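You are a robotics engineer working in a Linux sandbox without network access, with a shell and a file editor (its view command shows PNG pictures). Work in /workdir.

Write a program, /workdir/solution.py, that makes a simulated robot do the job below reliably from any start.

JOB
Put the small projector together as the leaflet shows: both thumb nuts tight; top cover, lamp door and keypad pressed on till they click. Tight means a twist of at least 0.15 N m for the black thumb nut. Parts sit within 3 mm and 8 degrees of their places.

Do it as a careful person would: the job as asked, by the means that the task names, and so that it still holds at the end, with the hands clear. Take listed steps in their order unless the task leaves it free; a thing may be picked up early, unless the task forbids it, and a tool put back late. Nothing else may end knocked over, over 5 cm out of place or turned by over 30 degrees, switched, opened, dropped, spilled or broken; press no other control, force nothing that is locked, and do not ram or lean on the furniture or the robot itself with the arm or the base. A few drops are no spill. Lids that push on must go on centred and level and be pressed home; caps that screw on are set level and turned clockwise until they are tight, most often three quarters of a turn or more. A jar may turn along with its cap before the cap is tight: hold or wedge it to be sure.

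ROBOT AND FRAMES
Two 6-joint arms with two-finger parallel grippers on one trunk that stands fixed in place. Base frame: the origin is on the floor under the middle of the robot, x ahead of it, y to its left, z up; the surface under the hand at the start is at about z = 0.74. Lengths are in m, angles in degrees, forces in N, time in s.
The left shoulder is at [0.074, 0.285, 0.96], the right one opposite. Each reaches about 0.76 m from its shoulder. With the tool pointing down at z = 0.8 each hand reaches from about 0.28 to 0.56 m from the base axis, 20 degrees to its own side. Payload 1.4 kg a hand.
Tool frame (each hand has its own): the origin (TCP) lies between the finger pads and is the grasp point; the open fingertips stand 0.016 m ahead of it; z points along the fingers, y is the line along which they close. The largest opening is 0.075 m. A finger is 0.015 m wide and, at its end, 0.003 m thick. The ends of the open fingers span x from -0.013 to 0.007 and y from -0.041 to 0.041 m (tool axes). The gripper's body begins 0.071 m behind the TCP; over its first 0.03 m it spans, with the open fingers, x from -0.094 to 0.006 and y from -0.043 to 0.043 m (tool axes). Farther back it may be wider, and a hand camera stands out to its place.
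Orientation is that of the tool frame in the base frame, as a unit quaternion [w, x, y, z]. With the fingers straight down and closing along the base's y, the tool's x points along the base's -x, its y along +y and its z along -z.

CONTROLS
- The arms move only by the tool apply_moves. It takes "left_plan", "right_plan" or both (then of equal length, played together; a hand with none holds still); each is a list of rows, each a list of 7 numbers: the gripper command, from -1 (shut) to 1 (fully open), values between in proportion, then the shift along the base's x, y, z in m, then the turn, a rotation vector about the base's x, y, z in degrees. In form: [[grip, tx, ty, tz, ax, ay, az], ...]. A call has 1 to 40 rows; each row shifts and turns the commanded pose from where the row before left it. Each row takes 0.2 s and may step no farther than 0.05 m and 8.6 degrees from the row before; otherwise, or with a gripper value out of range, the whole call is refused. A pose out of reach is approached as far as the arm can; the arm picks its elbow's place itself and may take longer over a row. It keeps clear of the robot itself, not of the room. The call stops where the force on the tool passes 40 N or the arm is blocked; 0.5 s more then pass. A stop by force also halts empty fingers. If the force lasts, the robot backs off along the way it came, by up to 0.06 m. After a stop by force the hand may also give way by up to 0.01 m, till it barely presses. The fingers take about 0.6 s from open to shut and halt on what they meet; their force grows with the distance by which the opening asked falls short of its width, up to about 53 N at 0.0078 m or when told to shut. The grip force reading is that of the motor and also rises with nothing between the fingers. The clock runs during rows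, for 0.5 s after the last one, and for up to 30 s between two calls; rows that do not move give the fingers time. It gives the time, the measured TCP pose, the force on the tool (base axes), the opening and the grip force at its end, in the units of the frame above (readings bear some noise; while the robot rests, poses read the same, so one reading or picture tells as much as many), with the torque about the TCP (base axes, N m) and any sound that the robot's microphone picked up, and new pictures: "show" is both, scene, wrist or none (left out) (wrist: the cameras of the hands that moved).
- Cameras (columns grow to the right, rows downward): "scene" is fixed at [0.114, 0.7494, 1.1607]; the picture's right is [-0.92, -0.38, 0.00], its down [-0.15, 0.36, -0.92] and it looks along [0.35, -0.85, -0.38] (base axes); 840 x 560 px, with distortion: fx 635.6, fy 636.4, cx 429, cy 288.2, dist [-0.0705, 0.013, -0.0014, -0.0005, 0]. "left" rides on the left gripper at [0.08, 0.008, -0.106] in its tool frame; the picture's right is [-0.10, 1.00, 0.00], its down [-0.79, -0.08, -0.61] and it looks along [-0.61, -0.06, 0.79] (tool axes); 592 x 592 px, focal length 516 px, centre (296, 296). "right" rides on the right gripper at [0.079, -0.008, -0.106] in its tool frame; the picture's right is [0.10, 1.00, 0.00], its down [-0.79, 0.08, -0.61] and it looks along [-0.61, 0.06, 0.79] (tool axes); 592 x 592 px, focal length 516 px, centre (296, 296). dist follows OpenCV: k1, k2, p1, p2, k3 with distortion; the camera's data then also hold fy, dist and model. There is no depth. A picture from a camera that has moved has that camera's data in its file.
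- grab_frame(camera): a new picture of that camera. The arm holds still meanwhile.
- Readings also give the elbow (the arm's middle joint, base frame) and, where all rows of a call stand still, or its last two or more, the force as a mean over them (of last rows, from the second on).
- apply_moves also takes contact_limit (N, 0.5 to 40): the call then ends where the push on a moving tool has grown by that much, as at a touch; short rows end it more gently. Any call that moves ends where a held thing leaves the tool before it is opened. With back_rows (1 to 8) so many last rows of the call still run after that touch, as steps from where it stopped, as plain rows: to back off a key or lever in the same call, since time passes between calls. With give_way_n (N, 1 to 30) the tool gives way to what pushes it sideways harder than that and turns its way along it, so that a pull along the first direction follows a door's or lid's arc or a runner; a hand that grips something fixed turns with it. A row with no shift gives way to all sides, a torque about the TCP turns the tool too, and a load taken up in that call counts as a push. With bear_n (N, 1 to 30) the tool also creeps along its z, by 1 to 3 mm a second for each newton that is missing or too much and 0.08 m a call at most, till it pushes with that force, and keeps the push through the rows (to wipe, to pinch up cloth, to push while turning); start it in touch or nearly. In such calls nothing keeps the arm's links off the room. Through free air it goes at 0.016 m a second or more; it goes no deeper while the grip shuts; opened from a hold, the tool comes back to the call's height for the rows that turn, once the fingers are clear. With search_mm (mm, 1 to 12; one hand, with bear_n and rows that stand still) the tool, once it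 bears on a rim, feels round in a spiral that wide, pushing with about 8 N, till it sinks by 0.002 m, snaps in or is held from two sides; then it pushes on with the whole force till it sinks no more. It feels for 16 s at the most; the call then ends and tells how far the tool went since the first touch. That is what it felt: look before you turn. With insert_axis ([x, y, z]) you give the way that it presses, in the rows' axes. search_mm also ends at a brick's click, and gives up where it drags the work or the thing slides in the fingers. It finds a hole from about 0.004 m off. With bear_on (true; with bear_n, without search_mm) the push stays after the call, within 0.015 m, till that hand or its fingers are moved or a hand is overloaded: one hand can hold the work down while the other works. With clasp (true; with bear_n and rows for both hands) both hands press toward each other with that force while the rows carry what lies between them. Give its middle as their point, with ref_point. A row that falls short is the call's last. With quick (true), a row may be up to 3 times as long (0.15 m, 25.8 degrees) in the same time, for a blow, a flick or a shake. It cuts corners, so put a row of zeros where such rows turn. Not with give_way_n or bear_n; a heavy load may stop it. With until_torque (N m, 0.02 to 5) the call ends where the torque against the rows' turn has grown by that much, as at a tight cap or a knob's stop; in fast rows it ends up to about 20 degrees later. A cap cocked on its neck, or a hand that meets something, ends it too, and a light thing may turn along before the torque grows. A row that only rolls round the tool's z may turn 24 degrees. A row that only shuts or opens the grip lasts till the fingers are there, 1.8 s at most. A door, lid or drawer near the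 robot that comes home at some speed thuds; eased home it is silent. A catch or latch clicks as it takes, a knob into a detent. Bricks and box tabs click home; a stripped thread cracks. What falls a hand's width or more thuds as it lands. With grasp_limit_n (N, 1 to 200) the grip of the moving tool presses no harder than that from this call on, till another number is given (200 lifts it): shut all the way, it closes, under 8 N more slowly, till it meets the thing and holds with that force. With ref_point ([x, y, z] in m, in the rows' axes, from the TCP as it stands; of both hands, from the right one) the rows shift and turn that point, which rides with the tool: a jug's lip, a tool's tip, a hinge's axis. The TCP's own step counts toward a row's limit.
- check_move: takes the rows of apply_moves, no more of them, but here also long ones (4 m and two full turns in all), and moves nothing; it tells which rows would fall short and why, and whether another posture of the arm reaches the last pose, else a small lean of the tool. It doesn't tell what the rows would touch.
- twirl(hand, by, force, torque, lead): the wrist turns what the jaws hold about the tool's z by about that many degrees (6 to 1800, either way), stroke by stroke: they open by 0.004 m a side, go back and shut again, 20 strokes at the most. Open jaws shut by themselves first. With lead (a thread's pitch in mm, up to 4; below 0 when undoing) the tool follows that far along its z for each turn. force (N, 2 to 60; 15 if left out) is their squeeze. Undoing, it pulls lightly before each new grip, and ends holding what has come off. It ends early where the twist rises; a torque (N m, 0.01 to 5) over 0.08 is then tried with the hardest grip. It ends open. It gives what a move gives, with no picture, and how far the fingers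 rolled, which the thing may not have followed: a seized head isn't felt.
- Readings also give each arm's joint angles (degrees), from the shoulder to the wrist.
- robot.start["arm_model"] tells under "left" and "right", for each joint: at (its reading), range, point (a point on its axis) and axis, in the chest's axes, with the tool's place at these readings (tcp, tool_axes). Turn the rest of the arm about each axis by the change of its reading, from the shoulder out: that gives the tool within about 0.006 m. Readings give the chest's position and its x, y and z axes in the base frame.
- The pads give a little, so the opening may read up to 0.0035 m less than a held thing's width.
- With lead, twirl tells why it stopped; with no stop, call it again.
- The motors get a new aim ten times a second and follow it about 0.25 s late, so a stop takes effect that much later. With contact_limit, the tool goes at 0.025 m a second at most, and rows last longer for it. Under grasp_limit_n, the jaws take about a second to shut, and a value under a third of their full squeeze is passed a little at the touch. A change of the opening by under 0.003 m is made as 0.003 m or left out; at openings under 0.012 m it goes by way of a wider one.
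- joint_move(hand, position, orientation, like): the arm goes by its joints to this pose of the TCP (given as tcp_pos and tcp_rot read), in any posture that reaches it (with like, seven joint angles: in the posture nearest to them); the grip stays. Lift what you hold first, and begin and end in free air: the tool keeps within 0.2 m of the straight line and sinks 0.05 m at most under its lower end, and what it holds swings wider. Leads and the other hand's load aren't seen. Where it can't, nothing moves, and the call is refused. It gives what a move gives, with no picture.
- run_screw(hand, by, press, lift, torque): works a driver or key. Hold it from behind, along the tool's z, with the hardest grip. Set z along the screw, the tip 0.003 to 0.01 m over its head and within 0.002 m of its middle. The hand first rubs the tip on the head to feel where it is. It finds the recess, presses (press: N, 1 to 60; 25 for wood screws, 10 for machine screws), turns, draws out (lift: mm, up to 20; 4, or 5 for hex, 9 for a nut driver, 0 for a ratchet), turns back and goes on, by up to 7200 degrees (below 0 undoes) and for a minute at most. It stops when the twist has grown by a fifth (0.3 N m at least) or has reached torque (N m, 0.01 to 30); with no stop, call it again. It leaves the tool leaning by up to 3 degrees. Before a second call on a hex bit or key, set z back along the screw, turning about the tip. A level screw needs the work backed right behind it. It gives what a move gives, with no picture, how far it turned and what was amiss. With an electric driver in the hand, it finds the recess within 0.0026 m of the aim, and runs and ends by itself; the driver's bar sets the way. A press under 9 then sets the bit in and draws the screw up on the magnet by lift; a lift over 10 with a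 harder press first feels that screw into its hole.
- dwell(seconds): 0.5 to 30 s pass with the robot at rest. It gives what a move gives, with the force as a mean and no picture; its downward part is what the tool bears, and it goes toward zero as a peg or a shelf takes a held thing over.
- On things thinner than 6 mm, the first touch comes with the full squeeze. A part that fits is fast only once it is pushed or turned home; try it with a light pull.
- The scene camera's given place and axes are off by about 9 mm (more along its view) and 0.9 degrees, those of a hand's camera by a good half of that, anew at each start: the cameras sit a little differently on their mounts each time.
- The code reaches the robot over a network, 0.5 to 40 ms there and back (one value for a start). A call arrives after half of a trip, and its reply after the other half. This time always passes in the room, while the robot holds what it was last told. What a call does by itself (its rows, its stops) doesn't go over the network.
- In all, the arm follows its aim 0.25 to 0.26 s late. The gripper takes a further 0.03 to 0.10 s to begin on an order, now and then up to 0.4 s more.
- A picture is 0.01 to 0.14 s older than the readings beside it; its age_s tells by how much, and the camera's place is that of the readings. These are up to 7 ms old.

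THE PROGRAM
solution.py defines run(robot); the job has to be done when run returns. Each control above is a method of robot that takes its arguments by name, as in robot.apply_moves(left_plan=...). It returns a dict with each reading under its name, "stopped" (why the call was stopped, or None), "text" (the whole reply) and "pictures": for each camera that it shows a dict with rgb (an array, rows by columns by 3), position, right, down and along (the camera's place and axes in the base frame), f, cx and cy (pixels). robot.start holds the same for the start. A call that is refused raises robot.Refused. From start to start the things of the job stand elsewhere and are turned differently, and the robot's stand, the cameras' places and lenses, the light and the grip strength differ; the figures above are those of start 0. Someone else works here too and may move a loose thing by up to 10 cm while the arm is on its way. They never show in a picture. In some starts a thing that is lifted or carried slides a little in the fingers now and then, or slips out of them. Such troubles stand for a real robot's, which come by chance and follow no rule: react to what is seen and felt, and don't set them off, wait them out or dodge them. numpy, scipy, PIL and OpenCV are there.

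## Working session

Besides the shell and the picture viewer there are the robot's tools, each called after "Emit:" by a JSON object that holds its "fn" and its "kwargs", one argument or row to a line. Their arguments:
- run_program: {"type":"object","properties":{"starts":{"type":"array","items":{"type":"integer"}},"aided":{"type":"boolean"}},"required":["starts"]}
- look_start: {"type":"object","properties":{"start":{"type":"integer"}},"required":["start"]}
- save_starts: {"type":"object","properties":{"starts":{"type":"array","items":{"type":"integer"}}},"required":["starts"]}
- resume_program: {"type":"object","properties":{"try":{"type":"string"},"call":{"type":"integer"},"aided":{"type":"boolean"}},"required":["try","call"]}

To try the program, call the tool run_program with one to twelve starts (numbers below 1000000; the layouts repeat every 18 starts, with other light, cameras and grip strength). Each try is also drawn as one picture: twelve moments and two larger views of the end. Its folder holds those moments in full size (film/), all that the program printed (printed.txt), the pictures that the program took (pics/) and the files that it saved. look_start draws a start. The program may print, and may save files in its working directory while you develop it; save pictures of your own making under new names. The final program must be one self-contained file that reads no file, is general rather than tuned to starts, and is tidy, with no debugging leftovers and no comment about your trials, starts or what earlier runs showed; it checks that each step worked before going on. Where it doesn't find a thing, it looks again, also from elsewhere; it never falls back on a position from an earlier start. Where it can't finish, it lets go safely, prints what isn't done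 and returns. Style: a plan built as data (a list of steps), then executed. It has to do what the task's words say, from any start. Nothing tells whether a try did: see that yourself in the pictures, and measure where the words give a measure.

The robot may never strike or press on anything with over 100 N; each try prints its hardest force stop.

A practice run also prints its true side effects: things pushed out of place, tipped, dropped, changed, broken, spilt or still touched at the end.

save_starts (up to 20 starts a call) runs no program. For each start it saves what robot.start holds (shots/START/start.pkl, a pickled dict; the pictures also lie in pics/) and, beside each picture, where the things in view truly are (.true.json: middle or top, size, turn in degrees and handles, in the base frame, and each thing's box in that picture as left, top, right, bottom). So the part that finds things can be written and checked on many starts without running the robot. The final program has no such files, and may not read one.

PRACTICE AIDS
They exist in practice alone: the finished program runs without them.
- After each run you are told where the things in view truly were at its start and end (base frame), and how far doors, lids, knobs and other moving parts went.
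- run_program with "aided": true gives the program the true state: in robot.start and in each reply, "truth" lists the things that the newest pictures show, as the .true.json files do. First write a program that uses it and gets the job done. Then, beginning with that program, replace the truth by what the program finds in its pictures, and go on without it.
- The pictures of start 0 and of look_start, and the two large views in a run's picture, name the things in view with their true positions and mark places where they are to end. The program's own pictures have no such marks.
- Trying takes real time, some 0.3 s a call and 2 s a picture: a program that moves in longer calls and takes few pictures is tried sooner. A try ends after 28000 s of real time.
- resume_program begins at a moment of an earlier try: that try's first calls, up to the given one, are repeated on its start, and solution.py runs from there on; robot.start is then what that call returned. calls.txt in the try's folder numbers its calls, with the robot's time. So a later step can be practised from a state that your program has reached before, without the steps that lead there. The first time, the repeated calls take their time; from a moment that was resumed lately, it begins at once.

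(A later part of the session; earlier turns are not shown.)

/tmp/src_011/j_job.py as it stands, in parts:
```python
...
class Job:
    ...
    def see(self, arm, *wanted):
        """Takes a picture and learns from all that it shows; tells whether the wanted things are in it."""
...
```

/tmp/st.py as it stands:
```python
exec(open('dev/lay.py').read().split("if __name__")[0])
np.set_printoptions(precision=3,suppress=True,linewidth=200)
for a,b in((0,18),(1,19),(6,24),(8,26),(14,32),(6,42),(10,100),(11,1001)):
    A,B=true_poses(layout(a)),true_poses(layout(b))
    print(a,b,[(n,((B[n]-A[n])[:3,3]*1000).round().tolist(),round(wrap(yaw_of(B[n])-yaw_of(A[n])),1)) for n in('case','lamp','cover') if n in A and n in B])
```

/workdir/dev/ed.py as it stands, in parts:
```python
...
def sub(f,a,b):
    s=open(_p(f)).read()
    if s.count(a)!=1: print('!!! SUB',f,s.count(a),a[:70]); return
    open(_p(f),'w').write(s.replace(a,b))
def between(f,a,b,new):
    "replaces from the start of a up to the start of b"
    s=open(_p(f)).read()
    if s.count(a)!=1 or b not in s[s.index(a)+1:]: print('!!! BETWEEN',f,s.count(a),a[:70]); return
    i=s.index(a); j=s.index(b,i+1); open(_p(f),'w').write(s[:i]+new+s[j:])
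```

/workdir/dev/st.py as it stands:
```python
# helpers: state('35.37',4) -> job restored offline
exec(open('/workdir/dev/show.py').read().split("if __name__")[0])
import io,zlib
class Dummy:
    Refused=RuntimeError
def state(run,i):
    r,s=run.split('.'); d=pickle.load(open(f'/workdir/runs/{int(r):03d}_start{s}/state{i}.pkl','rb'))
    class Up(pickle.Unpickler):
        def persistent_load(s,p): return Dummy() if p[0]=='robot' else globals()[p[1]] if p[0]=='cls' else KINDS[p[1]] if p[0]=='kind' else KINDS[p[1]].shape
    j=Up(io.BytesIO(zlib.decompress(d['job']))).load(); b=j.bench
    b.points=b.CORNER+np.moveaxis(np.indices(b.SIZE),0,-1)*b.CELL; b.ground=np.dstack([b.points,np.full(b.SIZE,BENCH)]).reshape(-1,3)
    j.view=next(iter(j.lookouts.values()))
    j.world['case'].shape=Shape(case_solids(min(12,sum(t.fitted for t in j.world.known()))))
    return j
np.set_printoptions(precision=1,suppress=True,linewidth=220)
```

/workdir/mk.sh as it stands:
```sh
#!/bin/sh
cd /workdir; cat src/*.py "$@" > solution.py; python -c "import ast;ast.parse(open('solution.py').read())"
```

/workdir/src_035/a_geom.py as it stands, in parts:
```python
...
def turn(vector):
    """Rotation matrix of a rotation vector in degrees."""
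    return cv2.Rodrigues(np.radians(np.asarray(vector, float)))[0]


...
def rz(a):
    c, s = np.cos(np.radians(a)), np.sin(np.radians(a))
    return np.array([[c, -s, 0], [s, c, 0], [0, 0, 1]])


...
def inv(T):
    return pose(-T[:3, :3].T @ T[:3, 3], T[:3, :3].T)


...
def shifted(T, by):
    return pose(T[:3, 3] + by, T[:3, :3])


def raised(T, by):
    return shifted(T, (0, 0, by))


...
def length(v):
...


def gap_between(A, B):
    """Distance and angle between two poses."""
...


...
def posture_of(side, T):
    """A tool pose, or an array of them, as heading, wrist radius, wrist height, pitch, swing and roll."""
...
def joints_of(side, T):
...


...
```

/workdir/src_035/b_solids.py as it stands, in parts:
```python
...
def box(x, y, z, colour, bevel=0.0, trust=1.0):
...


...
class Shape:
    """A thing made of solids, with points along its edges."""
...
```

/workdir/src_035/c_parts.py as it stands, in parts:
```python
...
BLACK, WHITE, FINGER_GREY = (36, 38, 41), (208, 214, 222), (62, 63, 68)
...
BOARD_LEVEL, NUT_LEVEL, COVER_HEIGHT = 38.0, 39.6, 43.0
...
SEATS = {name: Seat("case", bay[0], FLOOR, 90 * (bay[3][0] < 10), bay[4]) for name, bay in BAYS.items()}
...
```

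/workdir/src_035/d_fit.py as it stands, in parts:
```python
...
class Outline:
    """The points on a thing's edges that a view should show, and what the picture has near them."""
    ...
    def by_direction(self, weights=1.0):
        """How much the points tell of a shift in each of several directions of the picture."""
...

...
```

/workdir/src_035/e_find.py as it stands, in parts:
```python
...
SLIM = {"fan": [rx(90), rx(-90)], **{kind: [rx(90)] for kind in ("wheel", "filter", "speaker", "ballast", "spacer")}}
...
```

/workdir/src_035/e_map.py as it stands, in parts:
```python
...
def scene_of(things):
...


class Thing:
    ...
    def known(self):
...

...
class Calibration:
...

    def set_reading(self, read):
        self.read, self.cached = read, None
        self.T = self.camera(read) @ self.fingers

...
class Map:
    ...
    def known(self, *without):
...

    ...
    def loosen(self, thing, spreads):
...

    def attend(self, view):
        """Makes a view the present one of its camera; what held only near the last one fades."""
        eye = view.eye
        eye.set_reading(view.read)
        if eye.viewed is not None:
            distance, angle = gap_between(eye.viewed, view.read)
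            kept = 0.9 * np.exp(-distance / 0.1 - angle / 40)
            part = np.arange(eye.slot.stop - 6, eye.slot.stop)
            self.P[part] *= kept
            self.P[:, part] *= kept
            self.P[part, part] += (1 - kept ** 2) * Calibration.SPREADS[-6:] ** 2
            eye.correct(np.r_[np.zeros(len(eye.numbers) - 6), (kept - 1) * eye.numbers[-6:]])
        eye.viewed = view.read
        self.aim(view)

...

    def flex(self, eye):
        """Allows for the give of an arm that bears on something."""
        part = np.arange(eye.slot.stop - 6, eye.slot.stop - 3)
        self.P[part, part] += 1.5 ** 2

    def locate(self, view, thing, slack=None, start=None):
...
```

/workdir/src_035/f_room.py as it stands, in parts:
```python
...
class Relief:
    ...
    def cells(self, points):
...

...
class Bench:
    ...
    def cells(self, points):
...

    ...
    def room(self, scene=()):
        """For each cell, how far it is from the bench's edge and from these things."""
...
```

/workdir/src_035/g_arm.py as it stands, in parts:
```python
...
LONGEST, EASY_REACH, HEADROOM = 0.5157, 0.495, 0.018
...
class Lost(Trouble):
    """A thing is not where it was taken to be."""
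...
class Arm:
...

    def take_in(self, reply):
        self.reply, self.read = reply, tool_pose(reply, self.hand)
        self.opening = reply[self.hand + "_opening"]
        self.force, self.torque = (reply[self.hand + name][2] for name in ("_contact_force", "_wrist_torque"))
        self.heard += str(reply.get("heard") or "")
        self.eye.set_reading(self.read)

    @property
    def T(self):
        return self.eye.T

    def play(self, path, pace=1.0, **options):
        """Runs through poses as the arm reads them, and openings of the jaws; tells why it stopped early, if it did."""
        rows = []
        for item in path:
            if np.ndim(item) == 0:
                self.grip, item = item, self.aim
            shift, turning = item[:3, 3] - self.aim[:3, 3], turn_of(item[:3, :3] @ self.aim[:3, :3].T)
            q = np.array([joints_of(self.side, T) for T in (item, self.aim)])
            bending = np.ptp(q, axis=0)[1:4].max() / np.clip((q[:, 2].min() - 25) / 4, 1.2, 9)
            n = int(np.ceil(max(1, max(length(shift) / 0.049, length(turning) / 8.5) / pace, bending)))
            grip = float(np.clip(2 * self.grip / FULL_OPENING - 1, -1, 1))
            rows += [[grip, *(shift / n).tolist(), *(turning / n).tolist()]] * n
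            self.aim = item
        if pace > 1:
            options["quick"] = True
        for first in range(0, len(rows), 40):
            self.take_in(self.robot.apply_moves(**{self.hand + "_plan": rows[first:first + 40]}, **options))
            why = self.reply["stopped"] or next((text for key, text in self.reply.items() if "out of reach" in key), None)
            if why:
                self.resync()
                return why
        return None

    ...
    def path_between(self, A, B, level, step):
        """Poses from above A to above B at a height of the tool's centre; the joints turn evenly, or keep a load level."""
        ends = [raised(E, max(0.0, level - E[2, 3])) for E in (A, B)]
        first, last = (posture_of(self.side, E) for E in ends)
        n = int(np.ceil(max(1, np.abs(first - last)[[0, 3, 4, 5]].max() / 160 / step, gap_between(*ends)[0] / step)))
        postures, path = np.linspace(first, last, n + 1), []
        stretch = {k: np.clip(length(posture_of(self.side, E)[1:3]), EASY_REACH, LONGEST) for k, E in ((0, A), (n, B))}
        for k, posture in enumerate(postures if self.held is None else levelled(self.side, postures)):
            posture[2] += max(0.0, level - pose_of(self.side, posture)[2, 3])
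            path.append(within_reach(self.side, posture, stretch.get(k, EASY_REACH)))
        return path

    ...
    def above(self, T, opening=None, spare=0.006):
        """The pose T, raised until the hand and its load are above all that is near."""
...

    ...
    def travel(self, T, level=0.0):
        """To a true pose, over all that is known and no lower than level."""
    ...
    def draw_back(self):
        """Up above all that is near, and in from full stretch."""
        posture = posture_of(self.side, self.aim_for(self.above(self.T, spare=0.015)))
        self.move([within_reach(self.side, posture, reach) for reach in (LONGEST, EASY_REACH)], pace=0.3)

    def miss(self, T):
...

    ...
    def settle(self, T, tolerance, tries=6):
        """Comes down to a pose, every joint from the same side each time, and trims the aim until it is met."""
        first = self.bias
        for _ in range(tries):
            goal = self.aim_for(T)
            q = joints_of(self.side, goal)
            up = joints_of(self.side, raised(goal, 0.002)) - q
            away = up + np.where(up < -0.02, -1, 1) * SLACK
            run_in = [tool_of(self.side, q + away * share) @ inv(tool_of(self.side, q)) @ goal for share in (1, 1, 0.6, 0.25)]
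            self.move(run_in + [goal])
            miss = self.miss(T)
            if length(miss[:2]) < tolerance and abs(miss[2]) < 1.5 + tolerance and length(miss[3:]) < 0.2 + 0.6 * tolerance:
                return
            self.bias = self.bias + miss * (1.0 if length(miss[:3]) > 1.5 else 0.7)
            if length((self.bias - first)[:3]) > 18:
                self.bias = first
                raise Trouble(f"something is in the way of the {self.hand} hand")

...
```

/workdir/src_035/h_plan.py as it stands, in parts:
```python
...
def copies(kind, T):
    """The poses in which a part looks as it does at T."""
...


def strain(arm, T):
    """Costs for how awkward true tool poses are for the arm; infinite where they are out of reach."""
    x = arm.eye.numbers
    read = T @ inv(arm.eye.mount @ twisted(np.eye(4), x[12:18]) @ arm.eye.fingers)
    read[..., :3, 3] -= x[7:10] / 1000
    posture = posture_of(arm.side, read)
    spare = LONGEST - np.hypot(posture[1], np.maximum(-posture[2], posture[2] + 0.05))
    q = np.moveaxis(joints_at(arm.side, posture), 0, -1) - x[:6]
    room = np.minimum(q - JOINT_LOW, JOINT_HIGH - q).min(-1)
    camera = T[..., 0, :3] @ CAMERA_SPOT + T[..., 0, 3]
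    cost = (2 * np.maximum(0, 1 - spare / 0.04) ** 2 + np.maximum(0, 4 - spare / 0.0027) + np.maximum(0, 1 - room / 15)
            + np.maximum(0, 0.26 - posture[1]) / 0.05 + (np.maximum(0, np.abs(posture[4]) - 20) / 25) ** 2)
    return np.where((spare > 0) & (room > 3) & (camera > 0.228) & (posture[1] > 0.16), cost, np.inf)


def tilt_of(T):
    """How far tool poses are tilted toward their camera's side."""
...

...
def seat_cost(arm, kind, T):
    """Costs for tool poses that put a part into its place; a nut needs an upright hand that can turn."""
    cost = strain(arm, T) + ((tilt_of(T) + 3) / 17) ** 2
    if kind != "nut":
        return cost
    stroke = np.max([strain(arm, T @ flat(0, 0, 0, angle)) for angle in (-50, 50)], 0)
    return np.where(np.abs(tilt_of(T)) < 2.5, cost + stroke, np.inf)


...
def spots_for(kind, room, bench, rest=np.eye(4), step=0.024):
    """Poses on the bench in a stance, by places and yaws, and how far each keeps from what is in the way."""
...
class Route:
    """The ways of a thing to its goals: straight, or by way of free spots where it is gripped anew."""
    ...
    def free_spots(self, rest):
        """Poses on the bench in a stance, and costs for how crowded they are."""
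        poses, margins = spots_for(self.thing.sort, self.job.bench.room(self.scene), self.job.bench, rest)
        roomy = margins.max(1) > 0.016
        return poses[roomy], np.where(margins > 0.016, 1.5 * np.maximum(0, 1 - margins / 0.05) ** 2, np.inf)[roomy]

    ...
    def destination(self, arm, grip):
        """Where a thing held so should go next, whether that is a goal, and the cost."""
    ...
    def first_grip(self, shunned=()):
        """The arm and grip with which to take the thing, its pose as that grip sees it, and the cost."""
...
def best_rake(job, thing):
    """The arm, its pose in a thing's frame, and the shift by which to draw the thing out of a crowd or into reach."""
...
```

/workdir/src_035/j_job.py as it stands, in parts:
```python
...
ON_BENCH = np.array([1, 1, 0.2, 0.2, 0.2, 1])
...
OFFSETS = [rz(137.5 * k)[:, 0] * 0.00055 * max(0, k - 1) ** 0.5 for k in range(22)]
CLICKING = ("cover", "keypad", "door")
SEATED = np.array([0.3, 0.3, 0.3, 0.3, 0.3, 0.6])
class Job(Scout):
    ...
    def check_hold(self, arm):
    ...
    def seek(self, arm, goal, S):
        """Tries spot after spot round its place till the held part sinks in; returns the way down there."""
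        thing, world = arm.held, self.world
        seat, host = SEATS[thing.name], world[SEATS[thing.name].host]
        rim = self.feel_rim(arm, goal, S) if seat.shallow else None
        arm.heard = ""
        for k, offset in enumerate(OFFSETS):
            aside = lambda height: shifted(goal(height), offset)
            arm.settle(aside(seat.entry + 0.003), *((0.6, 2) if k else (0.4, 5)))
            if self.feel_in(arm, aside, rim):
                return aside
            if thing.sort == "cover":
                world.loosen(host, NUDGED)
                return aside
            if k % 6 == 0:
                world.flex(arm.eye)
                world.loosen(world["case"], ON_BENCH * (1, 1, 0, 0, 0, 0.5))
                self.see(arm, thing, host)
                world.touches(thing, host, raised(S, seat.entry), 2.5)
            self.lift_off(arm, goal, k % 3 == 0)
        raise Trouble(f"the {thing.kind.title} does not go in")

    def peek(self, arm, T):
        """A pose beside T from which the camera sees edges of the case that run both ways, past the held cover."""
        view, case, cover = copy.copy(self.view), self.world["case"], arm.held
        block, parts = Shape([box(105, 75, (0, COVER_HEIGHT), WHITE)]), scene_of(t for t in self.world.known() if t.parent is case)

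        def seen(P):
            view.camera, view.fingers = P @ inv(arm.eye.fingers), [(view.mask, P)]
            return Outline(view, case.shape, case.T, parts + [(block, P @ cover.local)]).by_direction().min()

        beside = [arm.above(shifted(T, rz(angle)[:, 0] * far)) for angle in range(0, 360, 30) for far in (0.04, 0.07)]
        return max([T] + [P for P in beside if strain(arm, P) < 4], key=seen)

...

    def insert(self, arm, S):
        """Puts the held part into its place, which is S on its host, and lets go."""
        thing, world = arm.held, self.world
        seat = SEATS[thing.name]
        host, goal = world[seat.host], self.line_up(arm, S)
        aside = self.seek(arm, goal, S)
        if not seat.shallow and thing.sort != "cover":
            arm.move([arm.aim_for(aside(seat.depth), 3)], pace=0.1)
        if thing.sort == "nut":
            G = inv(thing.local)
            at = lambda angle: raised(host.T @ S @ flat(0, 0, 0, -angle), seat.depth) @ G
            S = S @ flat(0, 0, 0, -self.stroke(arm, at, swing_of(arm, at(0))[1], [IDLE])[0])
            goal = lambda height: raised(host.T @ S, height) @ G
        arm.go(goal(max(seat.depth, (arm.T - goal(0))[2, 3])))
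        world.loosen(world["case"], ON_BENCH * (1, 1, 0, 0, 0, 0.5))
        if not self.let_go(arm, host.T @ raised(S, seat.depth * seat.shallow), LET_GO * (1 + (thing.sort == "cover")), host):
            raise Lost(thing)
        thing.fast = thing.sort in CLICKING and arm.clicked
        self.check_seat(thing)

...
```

View /workdir/v/s1.jpg

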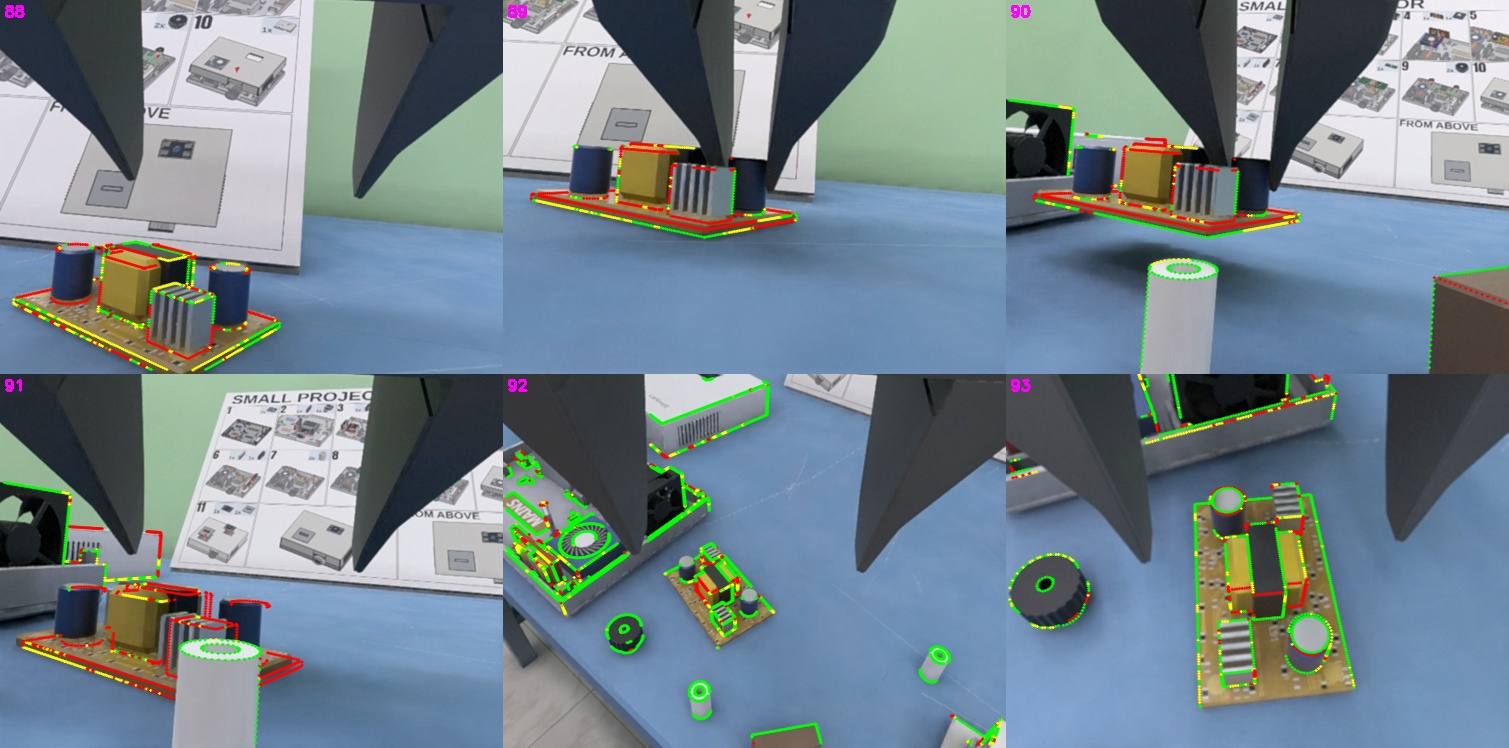

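```bash
cd /workdir && cat > /tmp/e4.py <<'E'
exec(open('dev/ed.py').read())
# true reach
sub('h_plan.py','''    read[..., :3, 3] -= x[7:10] / 1000
    posture = posture_of(arm.side, read)
    spare = LONGEST - np.hypot(posture[1], np.maximum(-posture[2], posture[2] + 0.05))
''','''    true = posture_of(arm.side, read)
    read[..., :3, 3] -= x[7:10] / 1000
    posture = posture_of(arm.side, read)
    spares = [LONGEST - np.hypot(way[1], np.maximum(-way[2], way[2] + 0.05)) for way in (posture, true)]
    spare = np.minimum(*spares)
''')
sub('h_plan.py','np.where((spare > 0) & (room > 3)','np.where((spares[0] > 0) & (spare > -0.005) & (room > 3)')
sub('h_plan.py','''    """Costs for tool poses that put a part into its place; a nut needs an upright hand that can turn."""
    cost = strain(arm, T) + ((tilt_of(T) + 3) / 17) ** 2
''','''    """Costs for tool poses that put a part into its place; a nut needs an upright hand that can turn."""
    cost = strain(arm, T) + ((tilt_of(T) + 3) / (13 if kind == "cover" else 17)) ** 2
''')
sub('e_map.py','''    def set_reading(self, read):
''','''    @property
    def overreach(self):
        """How much farther ahead than it reads the arm is taken to stand."""
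        return max(0.0, self.numbers[7] / 1000)

    def set_reading(self, read):
''')
sub('e_map.py','''        eye.viewed = view.read
''','''        stretch = length(posture_of(eye.side, eye.T)[1:3]) - 0.503
        self.flex(eye, 400 * eye.overreach * np.clip(stretch / 0.015, 0, 1))
        eye.viewed = view.read
''')
sub('e_map.py','''    def flex(self, eye):
        """Allows for the give of an arm that bears on something."""
        part = np.arange(eye.slot.stop - 6, eye.slot.stop - 3)
        self.P[part, part] += 1.5 ** 2
''','''    def flex(self, eye, spread):
        """Allows for the give of an arm that bears on something or is at full stretch."""
        part = np.arange(eye.slot.stop - 6, eye.slot.stop - 3)
        self.P[part, part] += spread ** 2
''')
sub('j_job.py','world.flex(arm.eye)','world.flex(arm.eye, 1.5)')
sub('g_arm.py','q = np.array([joints_of(self.side, T) for T in (item, self.aim)])','q = np.array([joints_of(self.side, shifted(T, (self.eye.overreach / 2, 0, 0))) for T in (item, self.aim)])')
sub('g_arm.py','''        stretch = {k: np.clip(length(posture_of(self.side, E)[1:3]), EASY_REACH, LONGEST) for k, E in ((0, A), (n, B))}
''','''        stretch = {k: np.clip(length(posture_of(self.side, E)[1:3]), self.easy_reach, LONGEST) for k, E in ((0, A), (n, B))}
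''')
sub('g_arm.py','stretch.get(k, EASY_REACH)','stretch.get(k, self.easy_reach)')
sub('g_arm.py','for reach in (LONGEST, EASY_REACH)]','for reach in (LONGEST, self.easy_reach)]')
sub('g_arm.py','''    def play(self, path''','''    @property
    def easy_reach(self):
        return min(EASY_REACH, EASY_REACH + 0.007 - self.eye.overreach)

    def play(self, path''')
# settle
sub('g_arm.py','''        first = self.bias
        for _ in range(tries):
''','''        trims = [self.bias]
        for _ in range(tries):
''')
sub('g_arm.py','''            if length((self.bias - first)[:3]) > 18:
                self.bias = first
''','''            trims.append(self.bias)
            if length((trims[-1] - trims[1])[:3]) > 15 or length(miss[:3]) > 32:
                self.bias = trims[0]
''')
# slim parts away from the edge
sub('h_plan.py','''        poses, margins = spots_for(self.thing.sort, self.job.bench.room(self.scene), self.job.bench, rest)
        roomy''','''        bench, topple = self.job.bench, 0.025 * (self.thing.sort in SLIM)
        poses, margins = spots_for(self.thing.sort, np.minimum(bench.room(self.scene), bench.room() - topple), bench, rest)
        roomy''')
# peek
between('j_job.py','    def peek(self, arm, T):','    def insert(self, arm, S):','''    def peeks(self, arm, T):
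        """Poses beside T from which the camera sees edges of the case that run both ways, past the held cover."""
        view, case, cover = copy.copy(self.view), self.world["case"], arm.held
        block, parts = Shape([box(105, 75, (0, COVER_HEIGHT), WHITE)]), scene_of(t for t in self.world.known() if t.parent is case)

        def worth(P):
            view.camera, view.fingers = P @ inv(arm.eye.fingers), [(view.mask, P)]
            seen = Outline(view, case.shape, case.T, parts + [(block, P @ cover.local)]).by_direction().min()
            return min(seen, 25) - 90 * gap_between(P, T)[0] - 30 * any(gap_between(P, Q)[0] < 0.02 for Q in self.shunned)

        shifts = [rz(angle) @ shift for angle in range(0, 360, 30) for shift in PEEKS]
        beside = [P for P in (arm.above(shifted(T, shift)) for shift in shifts) if strain(arm, P) < 4]
        return sorted([T] + beside, key=worth, reverse=True)[:3]

    def line_up(self, arm, S):
        """Brings the held part over its place; returns the tool's pose as a function of the part's height."""
        thing = arm.held
        seat = SEATS[thing.name]
        host, case = self.world[seat.host], self.world["case"]
        goal = lambda height: raised(host.T @ S, height) @ inv(thing.local)
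        over = lambda: arm.above(goal(seat.entry), spare=0.014)
        for T in self.peeks(arm, over()) if thing.sort == "cover" else [over()]:
            arm.travel(T)
            self.check_hold(arm)
            self.world.loosen(case, ON_BENCH * (0.5, 0.5, 0, 0, 0, 0.3))
            if self.see(arm, host):
                break
            self.shunned.append(T)
        else:
            raise Lost(case)
        if thing.sort == "cover":
            arm.travel(over())
            arm.settle(over(), 1.5, 3)
            self.see(arm)
        arm.settle(goal(seat.entry + 0.006), 0.9, 3)
        self.see(arm)
        return goal

''')
sub('j_job.py','CLICKING = (','PEEKS = [(0.05, 0, 0), (0.075, 0, 0), (0.1, 0, 0), (0.13, 0, 0), (0.16, 0, 0), (0.1, 0, 0.04)]\nCLICKING = (')
E
python /tmp/e4.py; cat dev/ed.py; grep -n "SLIM" src/*.py | head; grep -n "peek\|flex" dev/trace.py; python -c "exec(open('dev/all.py').read())"; grep -n "def insert" -B3 src/j_job.py
```

```text
import os
def _p(f): return f'/workdir/{f}' if '/' in f else f'/workdir/src/{f}'
def sub(f,a,b):
    s=open(_p(f)).read()
    if s.count(a)!=1: print('!!! SUB',f,s.count(a),a[:70]); return
    open(_p(f),'w').write(s.replace(a,b))
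def between(f,a,b,new):
    "replaces from the start of a up to the start of b"
    s=open(_p(f)).read()
    if s.count(a)!=1 or b not in s[s.index(a)+1:]: print('!!! BETWEEN',f,s.count(a),a[:70]); return
    i=s.index(a); j=s.index(b,i+1); open(_p(f),'w').write(s[:i]+new+s[j:])
src/e_find.py:6:SLIM = {"fan": [rx(90), rx(-90)], **{kind: [rx(90)] for kind in ("wheel", "filter", "speaker", "ballast", "spacer")}}
src/e_find.py:7:LYING = {**SLIM, "nut": [rx(90), rx(64.5)], "blower": [rx(90)], "lamp": [rx(90), ry(90)], "optics": [rx(-90), ry(90), ry(-90)]}
src/e_find.py:55:    period = 360 // KINDS[kind].symmetry if stance == 0 else 180 if kind in SLIM else 360
src/h_plan.py:238:        bench, topple = self.job.bench, 0.025 * (self.thing.sort in SLIM)
src/i_scout.py:100:        count = len(stances(model.sort)) if model.sort in SLIM or model.last is not None else 1
215-        self.see(arm)
216-        return goal
217-
218:    def insert(self, arm, S):
```

```bash
cd /workdir && python - <<'E'
exec(open('dev/ed.py').read())
sub('j_job.py','''        shifts = [rz(angle) @ shift for angle in range(0, 360, 30) for shift in PEEKS]
        beside = [P for P in (arm.above(shifted(T, shift)) for shift in shifts) if strain(arm, P) < 4]
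''','''        beside = [arm.above(shifted(T, rz(angle) @ shift)) for angle in range(0, 360, 30) for shift in PEEKS]
        room = self.bench.room()
        beside = [P for P in beside if strain(arm, P) < 4 and room[self.bench.cells((P @ cover.local)[:3, 3])] > 0.04]
''')
E
cat > /tmp/t1.py <<'E'
exec(open('dev/st.py').read())
import time
def rn(arm,T): return length(posture_of(arm.side,T)[1:3])
for run,i,name in (('35.50',5,'lamp'),('35.50',6,'blower'),('35.50',8,'mains'),('35.50',18,'cover'),('35.37',3,'optics'),('35.37',4,'fan'),('35.37',5,'lamp'),('35.37',6,'blower'),('35.37',8,'mains'),('35.37',18,'cover'),('35.37',22,'door'),('35.56',18,'cover'),('35.39',18,'cover')):
    j=state(run,i); w=j.world; t=w[name]; seat=SEATS[name]; t0=time.time()
    r=Route(j,t,copies(t.sort,w[seat.host].T@seat.S),lambda arm,tools:seat_cost(arm,t.sort,tools))
    arm,g,start,cost=r.first_grip()
    if arm is None or cost>22:
        a,G,sh=best_rake(j,t); print(run,name,'cost',cost,'RAKE',a.hand,sh*1000,'tilt',tilt_of(t.T@G),'r %.4f'%rn(a,t.T@G),strain(a,t.T@G),'%.1fs'%(time.time()-t0))
    else:
        T,isg,c=r.destination(arm,g)
        print(run,name,arm.hand,'tilt %.0f w %.0f cost %.1f r %.4f'%(tilt_of(start@g.G),g.width*1000,cost,rn(arm,start@g.approach.G)),'goal' if isg else 'spot',T[:2,3]*1000,'r %.4f'%rn(arm,T@g.G),'%.1fs'%(time.time()-t0))
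E
python /tmp/t1.py
```

```text
35.50 lamp cost inf RAKE right [-33.8   9.1   0. ] tilt 1.06049037415343e-14 r 0.5163 6.946803575776808 2.8s
35.50 blower right tilt 50 w 46 cost 6.4 r 0.4903 spot [472.  24.] r 0.3524 0.3s
35.50 mains right tilt 56 w 13 cost 11.6 r 0.5053 spot [496.  24.] r 0.3368 0.6s
35.50 cover left tilt 44 w 53 cost 12.1 r 0.4939 spot [520. -24.] r 0.4330 0.4s
35.37 optics right tilt 38 w 56 cost 12.9 r 0.4683 spot [592. -72.] r 0.4896 4.0s
35.37 fan right tilt 54 w 50 cost 15.7 r 0.5001 spot [544. -72.] r 0.3715 1.8s
35.37 lamp right tilt 25 w 8 cost 3.1 r 0.4555 goal [ 604.1 -356.2] r 0.4723 0.0s
35.37 blower right tilt 25 w 46 cost 4.0 r 0.4769 goal [ 551.  -390.8] r 0.4536 0.2s
35.37 mains right tilt 38 w 26 cost 6.9 r 0.4798 goal [ 519.4 -311.1] r 0.4206 0.1s
35.37 cover left tilt 62 w 27 cost 8.7 r 0.4594 spot [520. 120.] r 0.2616 0.4s
35.37 door left tilt 10 w 7 cost 6.7 r 0.4426 spot [448.  72.] r 0.4328 0.3s
35.56 cover left tilt 32 w 33 cost 9.5 r 0.4859 spot [520. -48.] r 0.4690 0.5s
35.39 cover left tilt 38 w 17 cost 9.0 r 0.4646 spot [544. 264.] r 0.4854 0.5s
```

```bash
cd /workdir && ls -l --time-style=full-iso runs/035_start*/film.png | awk '{print $7,$9}'; nproc; ./mk.sh dev/trace.py && python -c "import ast;ast.parse(open('solution.py').read())" && rm -rf src_036 && cp -r src src_036
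```

```text
00:00:00.000000000 runs/035_start37/film.png
00:00:00.000000000 runs/035_start39/film.png
00:00:00.000000000 runs/035_start50/film.png
00:00:00.000000000 runs/035_start52/film.png
00:00:00.000000000 runs/035_start54/film.png
00:00:00.000000000 runs/035_start56/film.png
00:00:00.000000000 runs/035_start60/film.png
00:00:00.000000000 runs/035_start65/film.png
2
```

Emit:
{"fn": "run_program", "kwargs": {
  "starts": [68,55,58,59,61,62,63,64]
}}

```text
start 68: the program ran to its end; ended at 1646 s after 1104 calls; force stops 0; side effects: none; picture: runs/036_start68/film.png
truly, at the start (base frame, m): projector bottom case middle [0.669, 0.039, 0.764], turned 173.0 degrees; optical unit middle [0.486, 0.009, 0.761], turned -137.0 degrees; colour wheel cassette middle [0.475, -0.255, 0.771], turned 0.0 degrees; lamp cartridge middle [0.808, -0.338, 0.764], turned 147.0 degrees; exhaust fan middle [0.596, -0.176, 0.765], turned 49.0 degrees; lamp blower middle [0.722, -0.367, 0.748], turned 175.0 degrees; ballast card middle [0.508, -0.389, 0.758], turned -62.0 degrees; mains board middle [0.755, -0.174, 0.752], turned -116.0 degrees; small loudspeaker middle [0.428, -0.083, 0.755], turned -42.0 degrees; pleated filter middle [0.475, -0.171, 0.769], turned 0.0 degrees; video board middle [0.535, 0.228, 0.748], turned -79.0 degrees; board spacer middle [0.535, -0.129, 0.752], turned -91.0 degrees; board spacer middle [0.434, 0.133, 0.752], turned -59.0 degrees; black thumb nut middle [0.505, 0.108, 0.749], turned -86.0 degrees; black thumb nut middle [0.529, 0.35, 0.749], turned -51.0 degrees; projector top cover middle [0.686, 0.284, 0.761], turned -101.0 degrees
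truly, at the end (base frame, m): projector bottom case middle [0.479, -0.498, 0.764], turned 89.0 degrees; projector top cover middle [0.479, -0.498, 0.786], turned 89.0 degrees; lamp door middle [0.512, -0.545, 0.81], turned 89.0 degrees; keypad middle [0.444, -0.468, 0.807], turned -91.0 degrees; slotted module holder middle [0.474, -0.255, 0.748], turned -90.0 degrees
The projector is put together.
 0:12v 1:hh 4:h 5:Rh 6:h 8:hTgF 12:h 13:h 14:h 16:h 18:h 20:hx 22:h | step 99 real 2013 cpu 107

start 55: the program ran to its end; ended at 1672 s after 1111 calls; force stops 0; side effects: none; picture: runs/036_start55/film.png
truly, at the start (base frame, m): projector bottom case middle [0.685, 0.087, 0.764], turned -107.0 degrees; optical unit middle [0.619, -0.088, 0.761], turned -85.0 degrees; colour wheel cassette middle [0.474, -0.106, 0.771], turned 3.0 degrees; lamp cartridge middle [0.64, -0.37, 0.764], turned 122.0 degrees; exhaust fan middle [0.727, -0.098, 0.765], turned 117.0 degrees; lamp blower middle [0.543, -0.357, 0.748], turned 70.0 degrees; ballast card middle [0.582, -0.251, 0.758], turned 68.0 degrees; mains board middle [0.668, -0.231, 0.752], turned -6.0 degrees; small loudspeaker middle [0.534, 0.1, 0.755], turned 141.0 degrees; pleated filter middle [0.47, -0.022, 0.769], turned 3.0 degrees; video board middle [0.533, 0.298, 0.748], turned -96.0 degrees; board spacer middle [0.505, 0.141, 0.752], turned 110.0 degrees; board spacer middle [0.502, -0.287, 0.752], turned -167.0 degrees; black thumb nut middle [0.467, 0.078, 0.749], turned -27.0 degrees; black thumb nut middle [0.44, 0.144, 0.749], turned -86.0 degrees; projector top cover middle [0.792, 0.363, 0.761], turned 159.0 degrees
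truly, at the end (base frame, m): projector bottom case middle [0.484, -0.426, 0.764], turned 90.0 degrees; projector top cover middle [0.484, -0.426, 0.786], turned 90.0 degrees; lamp door middle [0.517, -0.472, 0.81], turned -90.0 degrees; keypad middle [0.449, -0.395, 0.807], turned -90.0 degrees
The projector is put together.
 0:18v 1:hh 3:h 4:h 8:h 10:h 12:h 13:h 14:h 16:hxx 18:h 20:h 22:h | step 99 real 2009 cpu 108

start 58: the program ran to its end; ended at 1603 s after 1073 calls; force stops 0; side effects: none; picture: runs/036_start58/film.png
truly, at the start (base frame, m): projector bottom case middle [0.561, -0.085, 0.764], turned 90.0 degrees; optical unit middle [0.416, -0.179, 0.761], turned -124.0 degrees; colour wheel cassette middle [0.425, -0.355, 0.771], turned 0.0 degrees; lamp cartridge middle [0.585, -0.321, 0.764], turned -121.0 degrees; exhaust fan middle [0.541, -0.485, 0.765], turned 80.0 degrees; lamp blower middle [0.68, -0.294, 0.748], turned 91.0 degrees; ballast card middle [0.487, -0.517, 0.758], turned 102.0 degrees; mains board middle [0.746, -0.39, 0.752], turned 10.0 degrees; small loudspeaker middle [0.363, -0.307, 0.755], turned 93.0 degrees; pleated filter middle [0.425, -0.271, 0.769], turned 0.0 degrees; video board middle [0.51, 0.119, 0.748], turned 73.0 degrees; board spacer middle [0.715, -0.141, 0.752], turned -147.0 degrees; board spacer middle [0.424, -0.082, 0.752], turned -9.0 degrees; black thumb nut middle [0.534, 0.225, 0.749], turned -50.0 degrees; black thumb nut middle [0.377, 0.13, 0.749], turned 120.0 degrees; projector top cover middle [0.652, 0.228, 0.761], turned -93.0 degrees
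truly, at the end (base frame, m): projector bottom case middle [0.465, -0.088, 0.764], turned 104.0 degrees; projector top cover middle [0.465, -0.088, 0.786], turned 104.0 degrees; lamp door middle [0.509, -0.124, 0.81], turned 104.0 degrees; keypad middle [0.424, -0.067, 0.807], turned 104.0 degrees; slotted module holder middle [0.424, -0.355, 0.748], turned -90.0 degrees
The projector is put together.
 0:16v 1:hhh 6:h 8:h 12:hTgF 14:hx 16:h 18:h 20:x 22:h | step 99 real 2020 cpu 107

start 59: the program ran to its end; ended at 1566 s after 1038 calls; force stops 0; side effects: none; picture: runs/036_start59/film.png
truly, at the start (base frame, m): projector bottom case middle [0.545, 0.0, 0.764], turned -90.0 degrees; optical unit middle [0.686, 0.002, 0.761], turned 25.0 degrees; colour wheel cassette middle [0.419, -0.27, 0.771], turned 1.0 degrees; lamp cartridge middle [0.648, -0.418, 0.764], turned -163.0 degrees; exhaust fan middle [0.549, -0.408, 0.765], turned -81.0 degrees; lamp blower middle [0.532, -0.267, 0.748], turned 178.0 degrees; ballast card middle [0.436, -0.477, 0.758], turned -96.0 degrees; mains board middle [0.409, -0.092, 0.752], turned -75.0 degrees; small loudspeaker middle [0.699, -0.139, 0.755], turned 28.0 degrees; pleated filter middle [0.417, -0.186, 0.769], turned 1.0 degrees; video board middle [0.449, 0.199, 0.748], turned -71.0 degrees; board spacer middle [0.414, 0.064, 0.752], turned 154.0 degrees; board spacer middle [0.487, 0.323, 0.752], turned -93.0 degrees; black thumb nut middle [0.515, -0.143, 0.749], turned 163.0 degrees; black thumb nut middle [0.364, 0.218, 0.749], turned -112.0 degrees; projector top cover middle [0.609, 0.252, 0.761], turned -89.0 degrees
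truly, at the end (base frame, m): optical unit middle [0.492, 0.518, 0.769], turned 91.0 degrees; projector top cover middle [0.446, 0.482, 0.786], turned 91.0 degrees; lamp door middle [0.481, 0.437, 0.81], turned 91.0 degrees; keypad middle [0.411, 0.512, 0.807], turned 91.0 degrees; slotted module holder middle [0.419, -0.27, 0.748], turned -88.0 degrees
The projector is put together.
 0:12v 1:hh 2:h 3:h 4:h 5:h 6:h 7:h 9:h 10:h 14:h 22:x | step 99 real 1915 cpu 106

start 61: the program ran to its end; ended at 1558 s after 1044 calls; force stops 0; side effects: none; picture: runs/036_start61/film.png
truly, at the start (base frame, m): projector bottom case middle [0.617, 0.023, 0.764], turned 172.0 degrees; optical unit middle [0.705, -0.156, 0.761], turned -164.0 degrees; colour wheel cassette middle [0.413, -0.277, 0.771], turned -2.0 degrees; lamp cartridge middle [0.533, -0.128, 0.764], turned 146.0 degrees; exhaust fan middle [0.628, -0.239, 0.765], turned 178.0 degrees; lamp blower middle [0.504, -0.359, 0.748], turned -9.0 degrees; ballast card middle [0.61, -0.302, 0.758], turned -139.0 degrees; mains board middle [0.709, -0.272, 0.752], turned -102.0 degrees; small loudspeaker middle [0.437, -0.122, 0.755], turned 106.0 degrees; pleated filter middle [0.415, -0.193, 0.769], turned -2.0 degrees; video board middle [0.42, 0.09, 0.748], turned -89.0 degrees; board spacer middle [0.39, -0.037, 0.752], turned 69.0 degrees; board spacer middle [0.454, -0.077, 0.752], turned 59.0 degrees; black thumb nut middle [0.366, 0.359, 0.749], turned 115.0 degrees; black thumb nut middle [0.504, 0.257, 0.749], turned 105.0 degrees; projector top cover middle [0.637, 0.29, 0.761], turned -88.0 degrees
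truly, at the end (base frame, m): projector bottom case middle [0.47, -0.534, 0.764], turned 77.0 degrees; projector top cover middle [0.47, -0.534, 0.786], turned 76.0 degrees; lamp door middle [0.493, -0.586, 0.81], turned -104.0 degrees; keypad middle [0.443, -0.496, 0.807], turned -104.0 degrees; slotted module holder middle [0.411, -0.277, 0.748], turned -91.0 degrees
The projector is put together.
 0:14v 1:h 3:h 6:h 8:TgFTgFh 14:h 16:h 18:h 20:hgTF 22:h | step 99 real 1966 cpu 108

start 62: the program ran to its end; ended at 1522 s after 1039 calls; force stops 0; side effects: none; picture: runs/036_start62/film.png
truly, at the start (base frame, m): projector bottom case middle [0.545, -0.023, 0.764], turned -90.0 degrees; optical unit middle [0.549, -0.211, 0.761], turned -160.0 degrees; colour wheel cassette middle [0.423, -0.27, 0.771], turned -2.0 degrees; lamp cartridge middle [0.546, -0.327, 0.764], turned 177.0 degrees; exhaust fan middle [0.423, -0.228, 0.773], turned 32.0 degrees; lamp blower middle [0.659, -0.194, 0.748], turned 79.0 degrees; ballast card middle [0.703, -0.417, 0.758], turned 170.0 degrees; mains board middle [0.491, -0.483, 0.752], turned -108.0 degrees; small loudspeaker middle [0.425, -0.067, 0.755], turned 136.0 degrees; pleated filter middle [0.426, -0.186, 0.769], turned -2.0 degrees; video board middle [0.446, 0.198, 0.748], turned -104.0 degrees; board spacer middle [0.444, 0.066, 0.752], turned 23.0 degrees; board spacer middle [0.41, -0.023, 0.752], turned 108.0 degrees; black thumb nut middle [0.398, 0.058, 0.749], turned 105.0 degrees; black thumb nut middle [0.38, 0.234, 0.749], turned 172.0 degrees; projector top cover middle [0.598, 0.249, 0.761], turned -88.0 degrees
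truly, at the end (base frame, m): projector bottom case middle [0.443, -0.503, 0.764], turned 89.0 degrees; projector top cover middle [0.443, -0.503, 0.786], turned 89.0 degrees; lamp door middle [0.476, -0.55, 0.81], turned -90.0 degrees; keypad middle [0.408, -0.473, 0.807], turned -91.0 degrees; slotted module holder middle [0.422, -0.27, 0.748], turned -92.0 degrees
The projector is put together.
 0:22v 1:hh 6:h 7:h 13:h 14:h 18:h 20:h 22:hxxxx | step 99 real 1853 cpu 117

start 63: the program ran to its end; ended at 1356 s after 888 calls; force stops 0; side effects: none; picture: runs/036_start63/film.png
truly, at the start (base frame, m): projector bottom case middle [0.496, -0.174, 0.764], turned 166.0 degrees; optical unit middle [0.337, -0.586, 0.761], turned 162.0 degrees; colour wheel cassette middle [0.34, -0.403, 0.771], turned -7.0 degrees; lamp cartridge middle [0.514, -0.571, 0.764], turned -162.0 degrees; exhaust fan middle [0.29, -0.223, 0.765], turned 99.0 degrees; lamp blower middle [0.302, -0.126, 0.748], turned 162.0 degrees; ballast card middle [0.408, -0.38, 0.762], turned 165.0 degrees; mains board middle [0.572, -0.369, 0.752], turned 71.0 degrees; small loudspeaker middle [0.484, -0.336, 0.755], turned -151.0 degrees; pleated filter middle [0.351, -0.319, 0.769], turned -7.0 degrees; video board middle [0.388, 0.021, 0.748], turned -86.0 degrees; board spacer middle [0.341, -0.258, 0.752], turned 69.0 degrees; board spacer middle [0.479, -0.396, 0.752], turned -62.0 degrees; black thumb nut middle [0.363, 0.129, 0.749], turned 28.0 degrees; black thumb nut middle [0.304, 0.163, 0.749], turned 15.0 degrees; projector top cover middle [0.522, 0.099, 0.761], turned -85.0 degrees
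truly, at the end (base frame, m): projector bottom case middle [0.47, -0.179, 0.764], turned 120.0 degrees; optical unit middle [0.493, -0.126, 0.769], turned 120.0 degrees; projector top cover middle [0.47, -0.179, 0.786], turned 120.0 degrees; lamp door middle [0.522, -0.202, 0.81], turned -60.0 degrees; keypad middle [0.425, -0.171, 0.807], turned 120.0 degrees; slotted module holder middle [0.339, -0.402, 0.748], turned -97.0 degrees
The projector is put together.
 0:18v 1:h 9:xxx 16:xxxx 18:h 22:hx | step 99 real 1795 cpu 122

start 64: the program ran to its end; ended at 1397 s after 958 calls; force stops 0; side effects: none; picture: runs/036_start64/film.png
truly, at the start (base frame, m): projector bottom case middle [0.445, -0.05, 0.764], turned -90.0 degrees; optical unit middle [0.444, -0.214, 0.761], turned -88.0 degrees; colour wheel cassette middle [0.331, -0.294, 0.771], turned 0.0 degrees; lamp cartridge middle [0.568, -0.22, 0.764], turned 42.0 degrees; exhaust fan middle [0.305, -0.457, 0.765], turned -8.0 degrees; lamp blower middle [0.318, -0.109, 0.748], turned -55.0 degrees; ballast card middle [0.474, -0.324, 0.758], turned 32.0 degrees; mains board middle [0.414, -0.52, 0.752], turned 99.0 degrees; small loudspeaker middle [0.563, -0.328, 0.755], turned -65.0 degrees; pleated filter middle [0.33, -0.21, 0.769], turned 0.0 degrees; video board middle [0.579, -0.006, 0.748], turned 85.0 degrees; board spacer middle [0.387, 0.088, 0.752], turned 98.0 degrees; board spacer middle [0.369, 0.167, 0.752], turned -121.0 degrees; black thumb nut middle [0.323, 0.031, 0.749], turned 172.0 degrees; black thumb nut middle [0.347, 0.307, 0.749], turned 65.0 degrees; projector top cover middle [0.542, 0.188, 0.761], turned 85.0 degrees
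truly, at the end (base frame, m): projector bottom case middle [0.35, -0.053, 0.764], turned 86.0 degrees; projector top cover middle [0.35, -0.053, 0.786], turned 86.0 degrees; lamp door middle [0.381, -0.101, 0.81], turned 86.0 degrees; keypad middle [0.317, -0.021, 0.807], turned -94.0 degrees; slotted module holder middle [0.33, -0.294, 0.748], turned -90.0 degrees
The projector is put together.
 0:17v 1:hhh 13:h | step 99 real 1795 cpu 109
```

```bash
cd /workdir; awk '/STEP 8 /,/STEP 9 /' runs/036_start61/trace.txt | cut -c1-170 | head -32;  awk '/STEP 20 /,/STEP 21 /' runs/036_start61/trace.txt | cut -c1-170 | head -22; awk '/STEP 12 /,/STEP 13 /' runs/036_start58/trace.txt | cut -c1-170 | head -16;  awk '/STEP 8 /,/STEP 9 /' runs/036_start68/trace.txt | cut -c1-170 | head -14
```

```text
 443.5 STEP 8 fit the mains board call 294
 443.5   PICK mains right at [ 703.4 -283.1] tilt 44 w 27 
 450.9     see#58 mains 0.78/0.75/900 d1.8,0.2
 457.5     settled [ 0.4 -0.8  2.2 -0.1 -0.3 -0.3] 7s
 459.2     descended [-5.4 -1.  -7.5 -0.2  1.2 -0.2]
 460.9     closed 0.0 0.0
 460.9   TROUBLE the mains board is not where it was
 460.9   RECOVER mains
 460.9   FORGET mains
 464.2   FIND case ['mains']
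 468.3     scan#59 right mains:1.6 case:2.4 | missing 0
 468.3   PICK mains right at [ 704.7 -282.3] tilt 56 w 27 
 473.1     see#60 mains 0.62/0.51/883 d1.3,0.4
 476.6     settled [ 0.2 -0.1 -0.3 -0.  -0.2  0.2] 4s
 478.1     descended [-6.7 -0.1 -6.5 -0.2  1.7  0.3]
 479.4     closed 21.1 25.2
 479.4   TROUBLE the mains board is not where it was
 479.4   RECOVER mains
 479.4   FORGET mains
 482.7   FIND case ['mains']
 486.4     scan#61 right mains:1.5 case:2.4 | missing 0
 486.4   PICK mains right at [ 708.5 -281.6] tilt 48 w 13 
 491.1     see#62 mains 0.70/0.64/835 d1.0,0.1
 497.5     settled [-1.3 -0.3 -0.8  0.1  0.2  0.1] 6s
 499.2     descended [ 0.8  0.9  5.3  0.1 -0.1  0.1]
 500.2     closed 13.0 28.3
 501.0     see#63 mains 0.55/0.45/638 d0.5,0.8
 501.0   SET mains [ 520. -336.] 90 lean 0
 505.6     see#64 mains 0.47/0.36/617 d0.6,0.5 | holder 0.80/0.73/190 d1.8,0.1
 509.4     settled [ 1.5  0.5  0.5 -0.1 -0.6  0.3] 4s
 511.4     descended [-1.2  0.8 -1.1 -0.   0.2  0.1]
 514.7     see#65 holder 1.00/1.00/42 d0.7,0.0 | mains 0.58/0.47/801 d2.9,0.3
1333.8 STEP 20 put in the keypad call 891
1333.8   PICK keypad left at [387.5 213.9] tilt 0 w 31 
1346.4     see#154 keypad 0.98/0.97/376 d1.3,0.2
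1351.2     settled [ 0.4  0.5  0.  -0.1 -0.   0.3] 5s
1352.1     descended [ 0.6  0.6  0.1 -0.1 -0.2  0.3]
1353.3     closed 30.0 40.5
1354.0     see#155 keypad 0.97/0.97/323 d1.7,0.1
1354.0   SET keypad [400.   0.] 90 lean 0
1357.9     see#156 keypad 0.94/0.90/323 d0.2,0.0 | holder 0.99/0.96/95 d2.7,0.2
1361.4     settled [ 0.5 -0.6  2.1 -0.1 -0.3  0.1] 4s
1363.3     descended [-0.1 -1.  -2.2 -0.1 -0.3  0.1]
1366.0     see#157 keypad 0.98/0.97/409 d1.8,0.2
1366.0   PICK keypad right at [399.5   0.4] tilt -0 w 31 
1385.4   FORGET keypad
1385.4     see#158 keypad 0.00/0.02/380 d0.0,0.0 REJ
1385.4   TROUBLE the keypad is not where it was
1385.4   RECOVER keypad
1386.9   FIND case ['keypad']
1391.1     scan#159 right door:2.7 keypad:2.3 | missing 0
1391.1   PICK keypad right at [447.1 -32. ] tilt -0 w 31 
1395.7     see#160 keypad 0.98/0.97/376 d1.7,0.3
1402.0     settled [ 0.1 -2.9 -2.2 -0.1  0.2  0.1] 6s
 658.8 STEP 12 put on the second spacer call 456
 658.8   PICK spacer 2 right at [ 709.6 -128.7] tilt 56 w 12 
 663.8     see#88 spacer 2~ 0.81/0.77/56 d0.8,0.6
 670.0     settled [ 0.4 -0.4  2.1 -0.  -0.1  0.2] 6s
 670.9     descended [ 0.6 -0.2  1.8 -0.  -0.1  0.2]
 672.2     closed 11.2 26.2
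 674.3     see#89 spacer 2 0.77/0.78/46 d0.3,0.3
 674.3   SET spacer 2 [ 496. -552.] -105 lean 0
 681.5     see#90 spacer 2 0.63/0.61/46 d0.1,0.2
 685.3     settled [ 1.1  1.  -0.2  0.2 -0.  -0. ] 4s
 686.4     descended [ 0.8  0.5  0.2  0.2  0.2 -0. ]
 690.9     see#91 spacer 2 0.31/0.26/67 d0.4,0.0 REJ
 690.9   TROUBLE the spacer is not where it was
 690.9   RECOVER spacer 2
 690.9   FORGET spacer 2
 692.3   FIND case ['spacer 2']
 487.0 STEP 8 fit the mains board call 333
 487.0   PICK mains right at [ 760.5 -177.1] tilt 56 w 13 
 493.9     see#66 mains 0.51/0.43/728 d2.0,0.3
 500.7     settled [ 1.4  0.6  3.5  0.2 -0.5  0.2] 7s
 502.4     descended [-1.6  0.7  1.9  0.2  0.4 -0.1]
 503.3     closed 13.2 26.5
 504.1     see#67 mains 0.47/0.45/642 d0.5,1.0
 504.1   SET mains [472.   0.] -75 lean 0
 509.8     see#68 mains 0.52/0.50/495 d0.5,1.4 | cover 0.50/0.46/60 d2.4,0.2 | video 0.09/0.17/73 d0.5,0.1 REJ | keypad 0.77/0.78/78 d0.9,0.1 | speaker 0.71/0.61/202 d1.4
 513.2     settled [-1.   0.  -0.1 -0.2 -0.1 -0.1] 3s
 515.0     descended [-2.  -0.  -1.6 -0.5  0.2 -0.1]
 520.3     see#69 cover 0.02/0.06/131 d0.2,0.0 REJ | speaker 0.40/0.31/109 d0.0,0.0
 520.3   TROUBLE the mains board is not where it was
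 520.3   RECOVER mains
```

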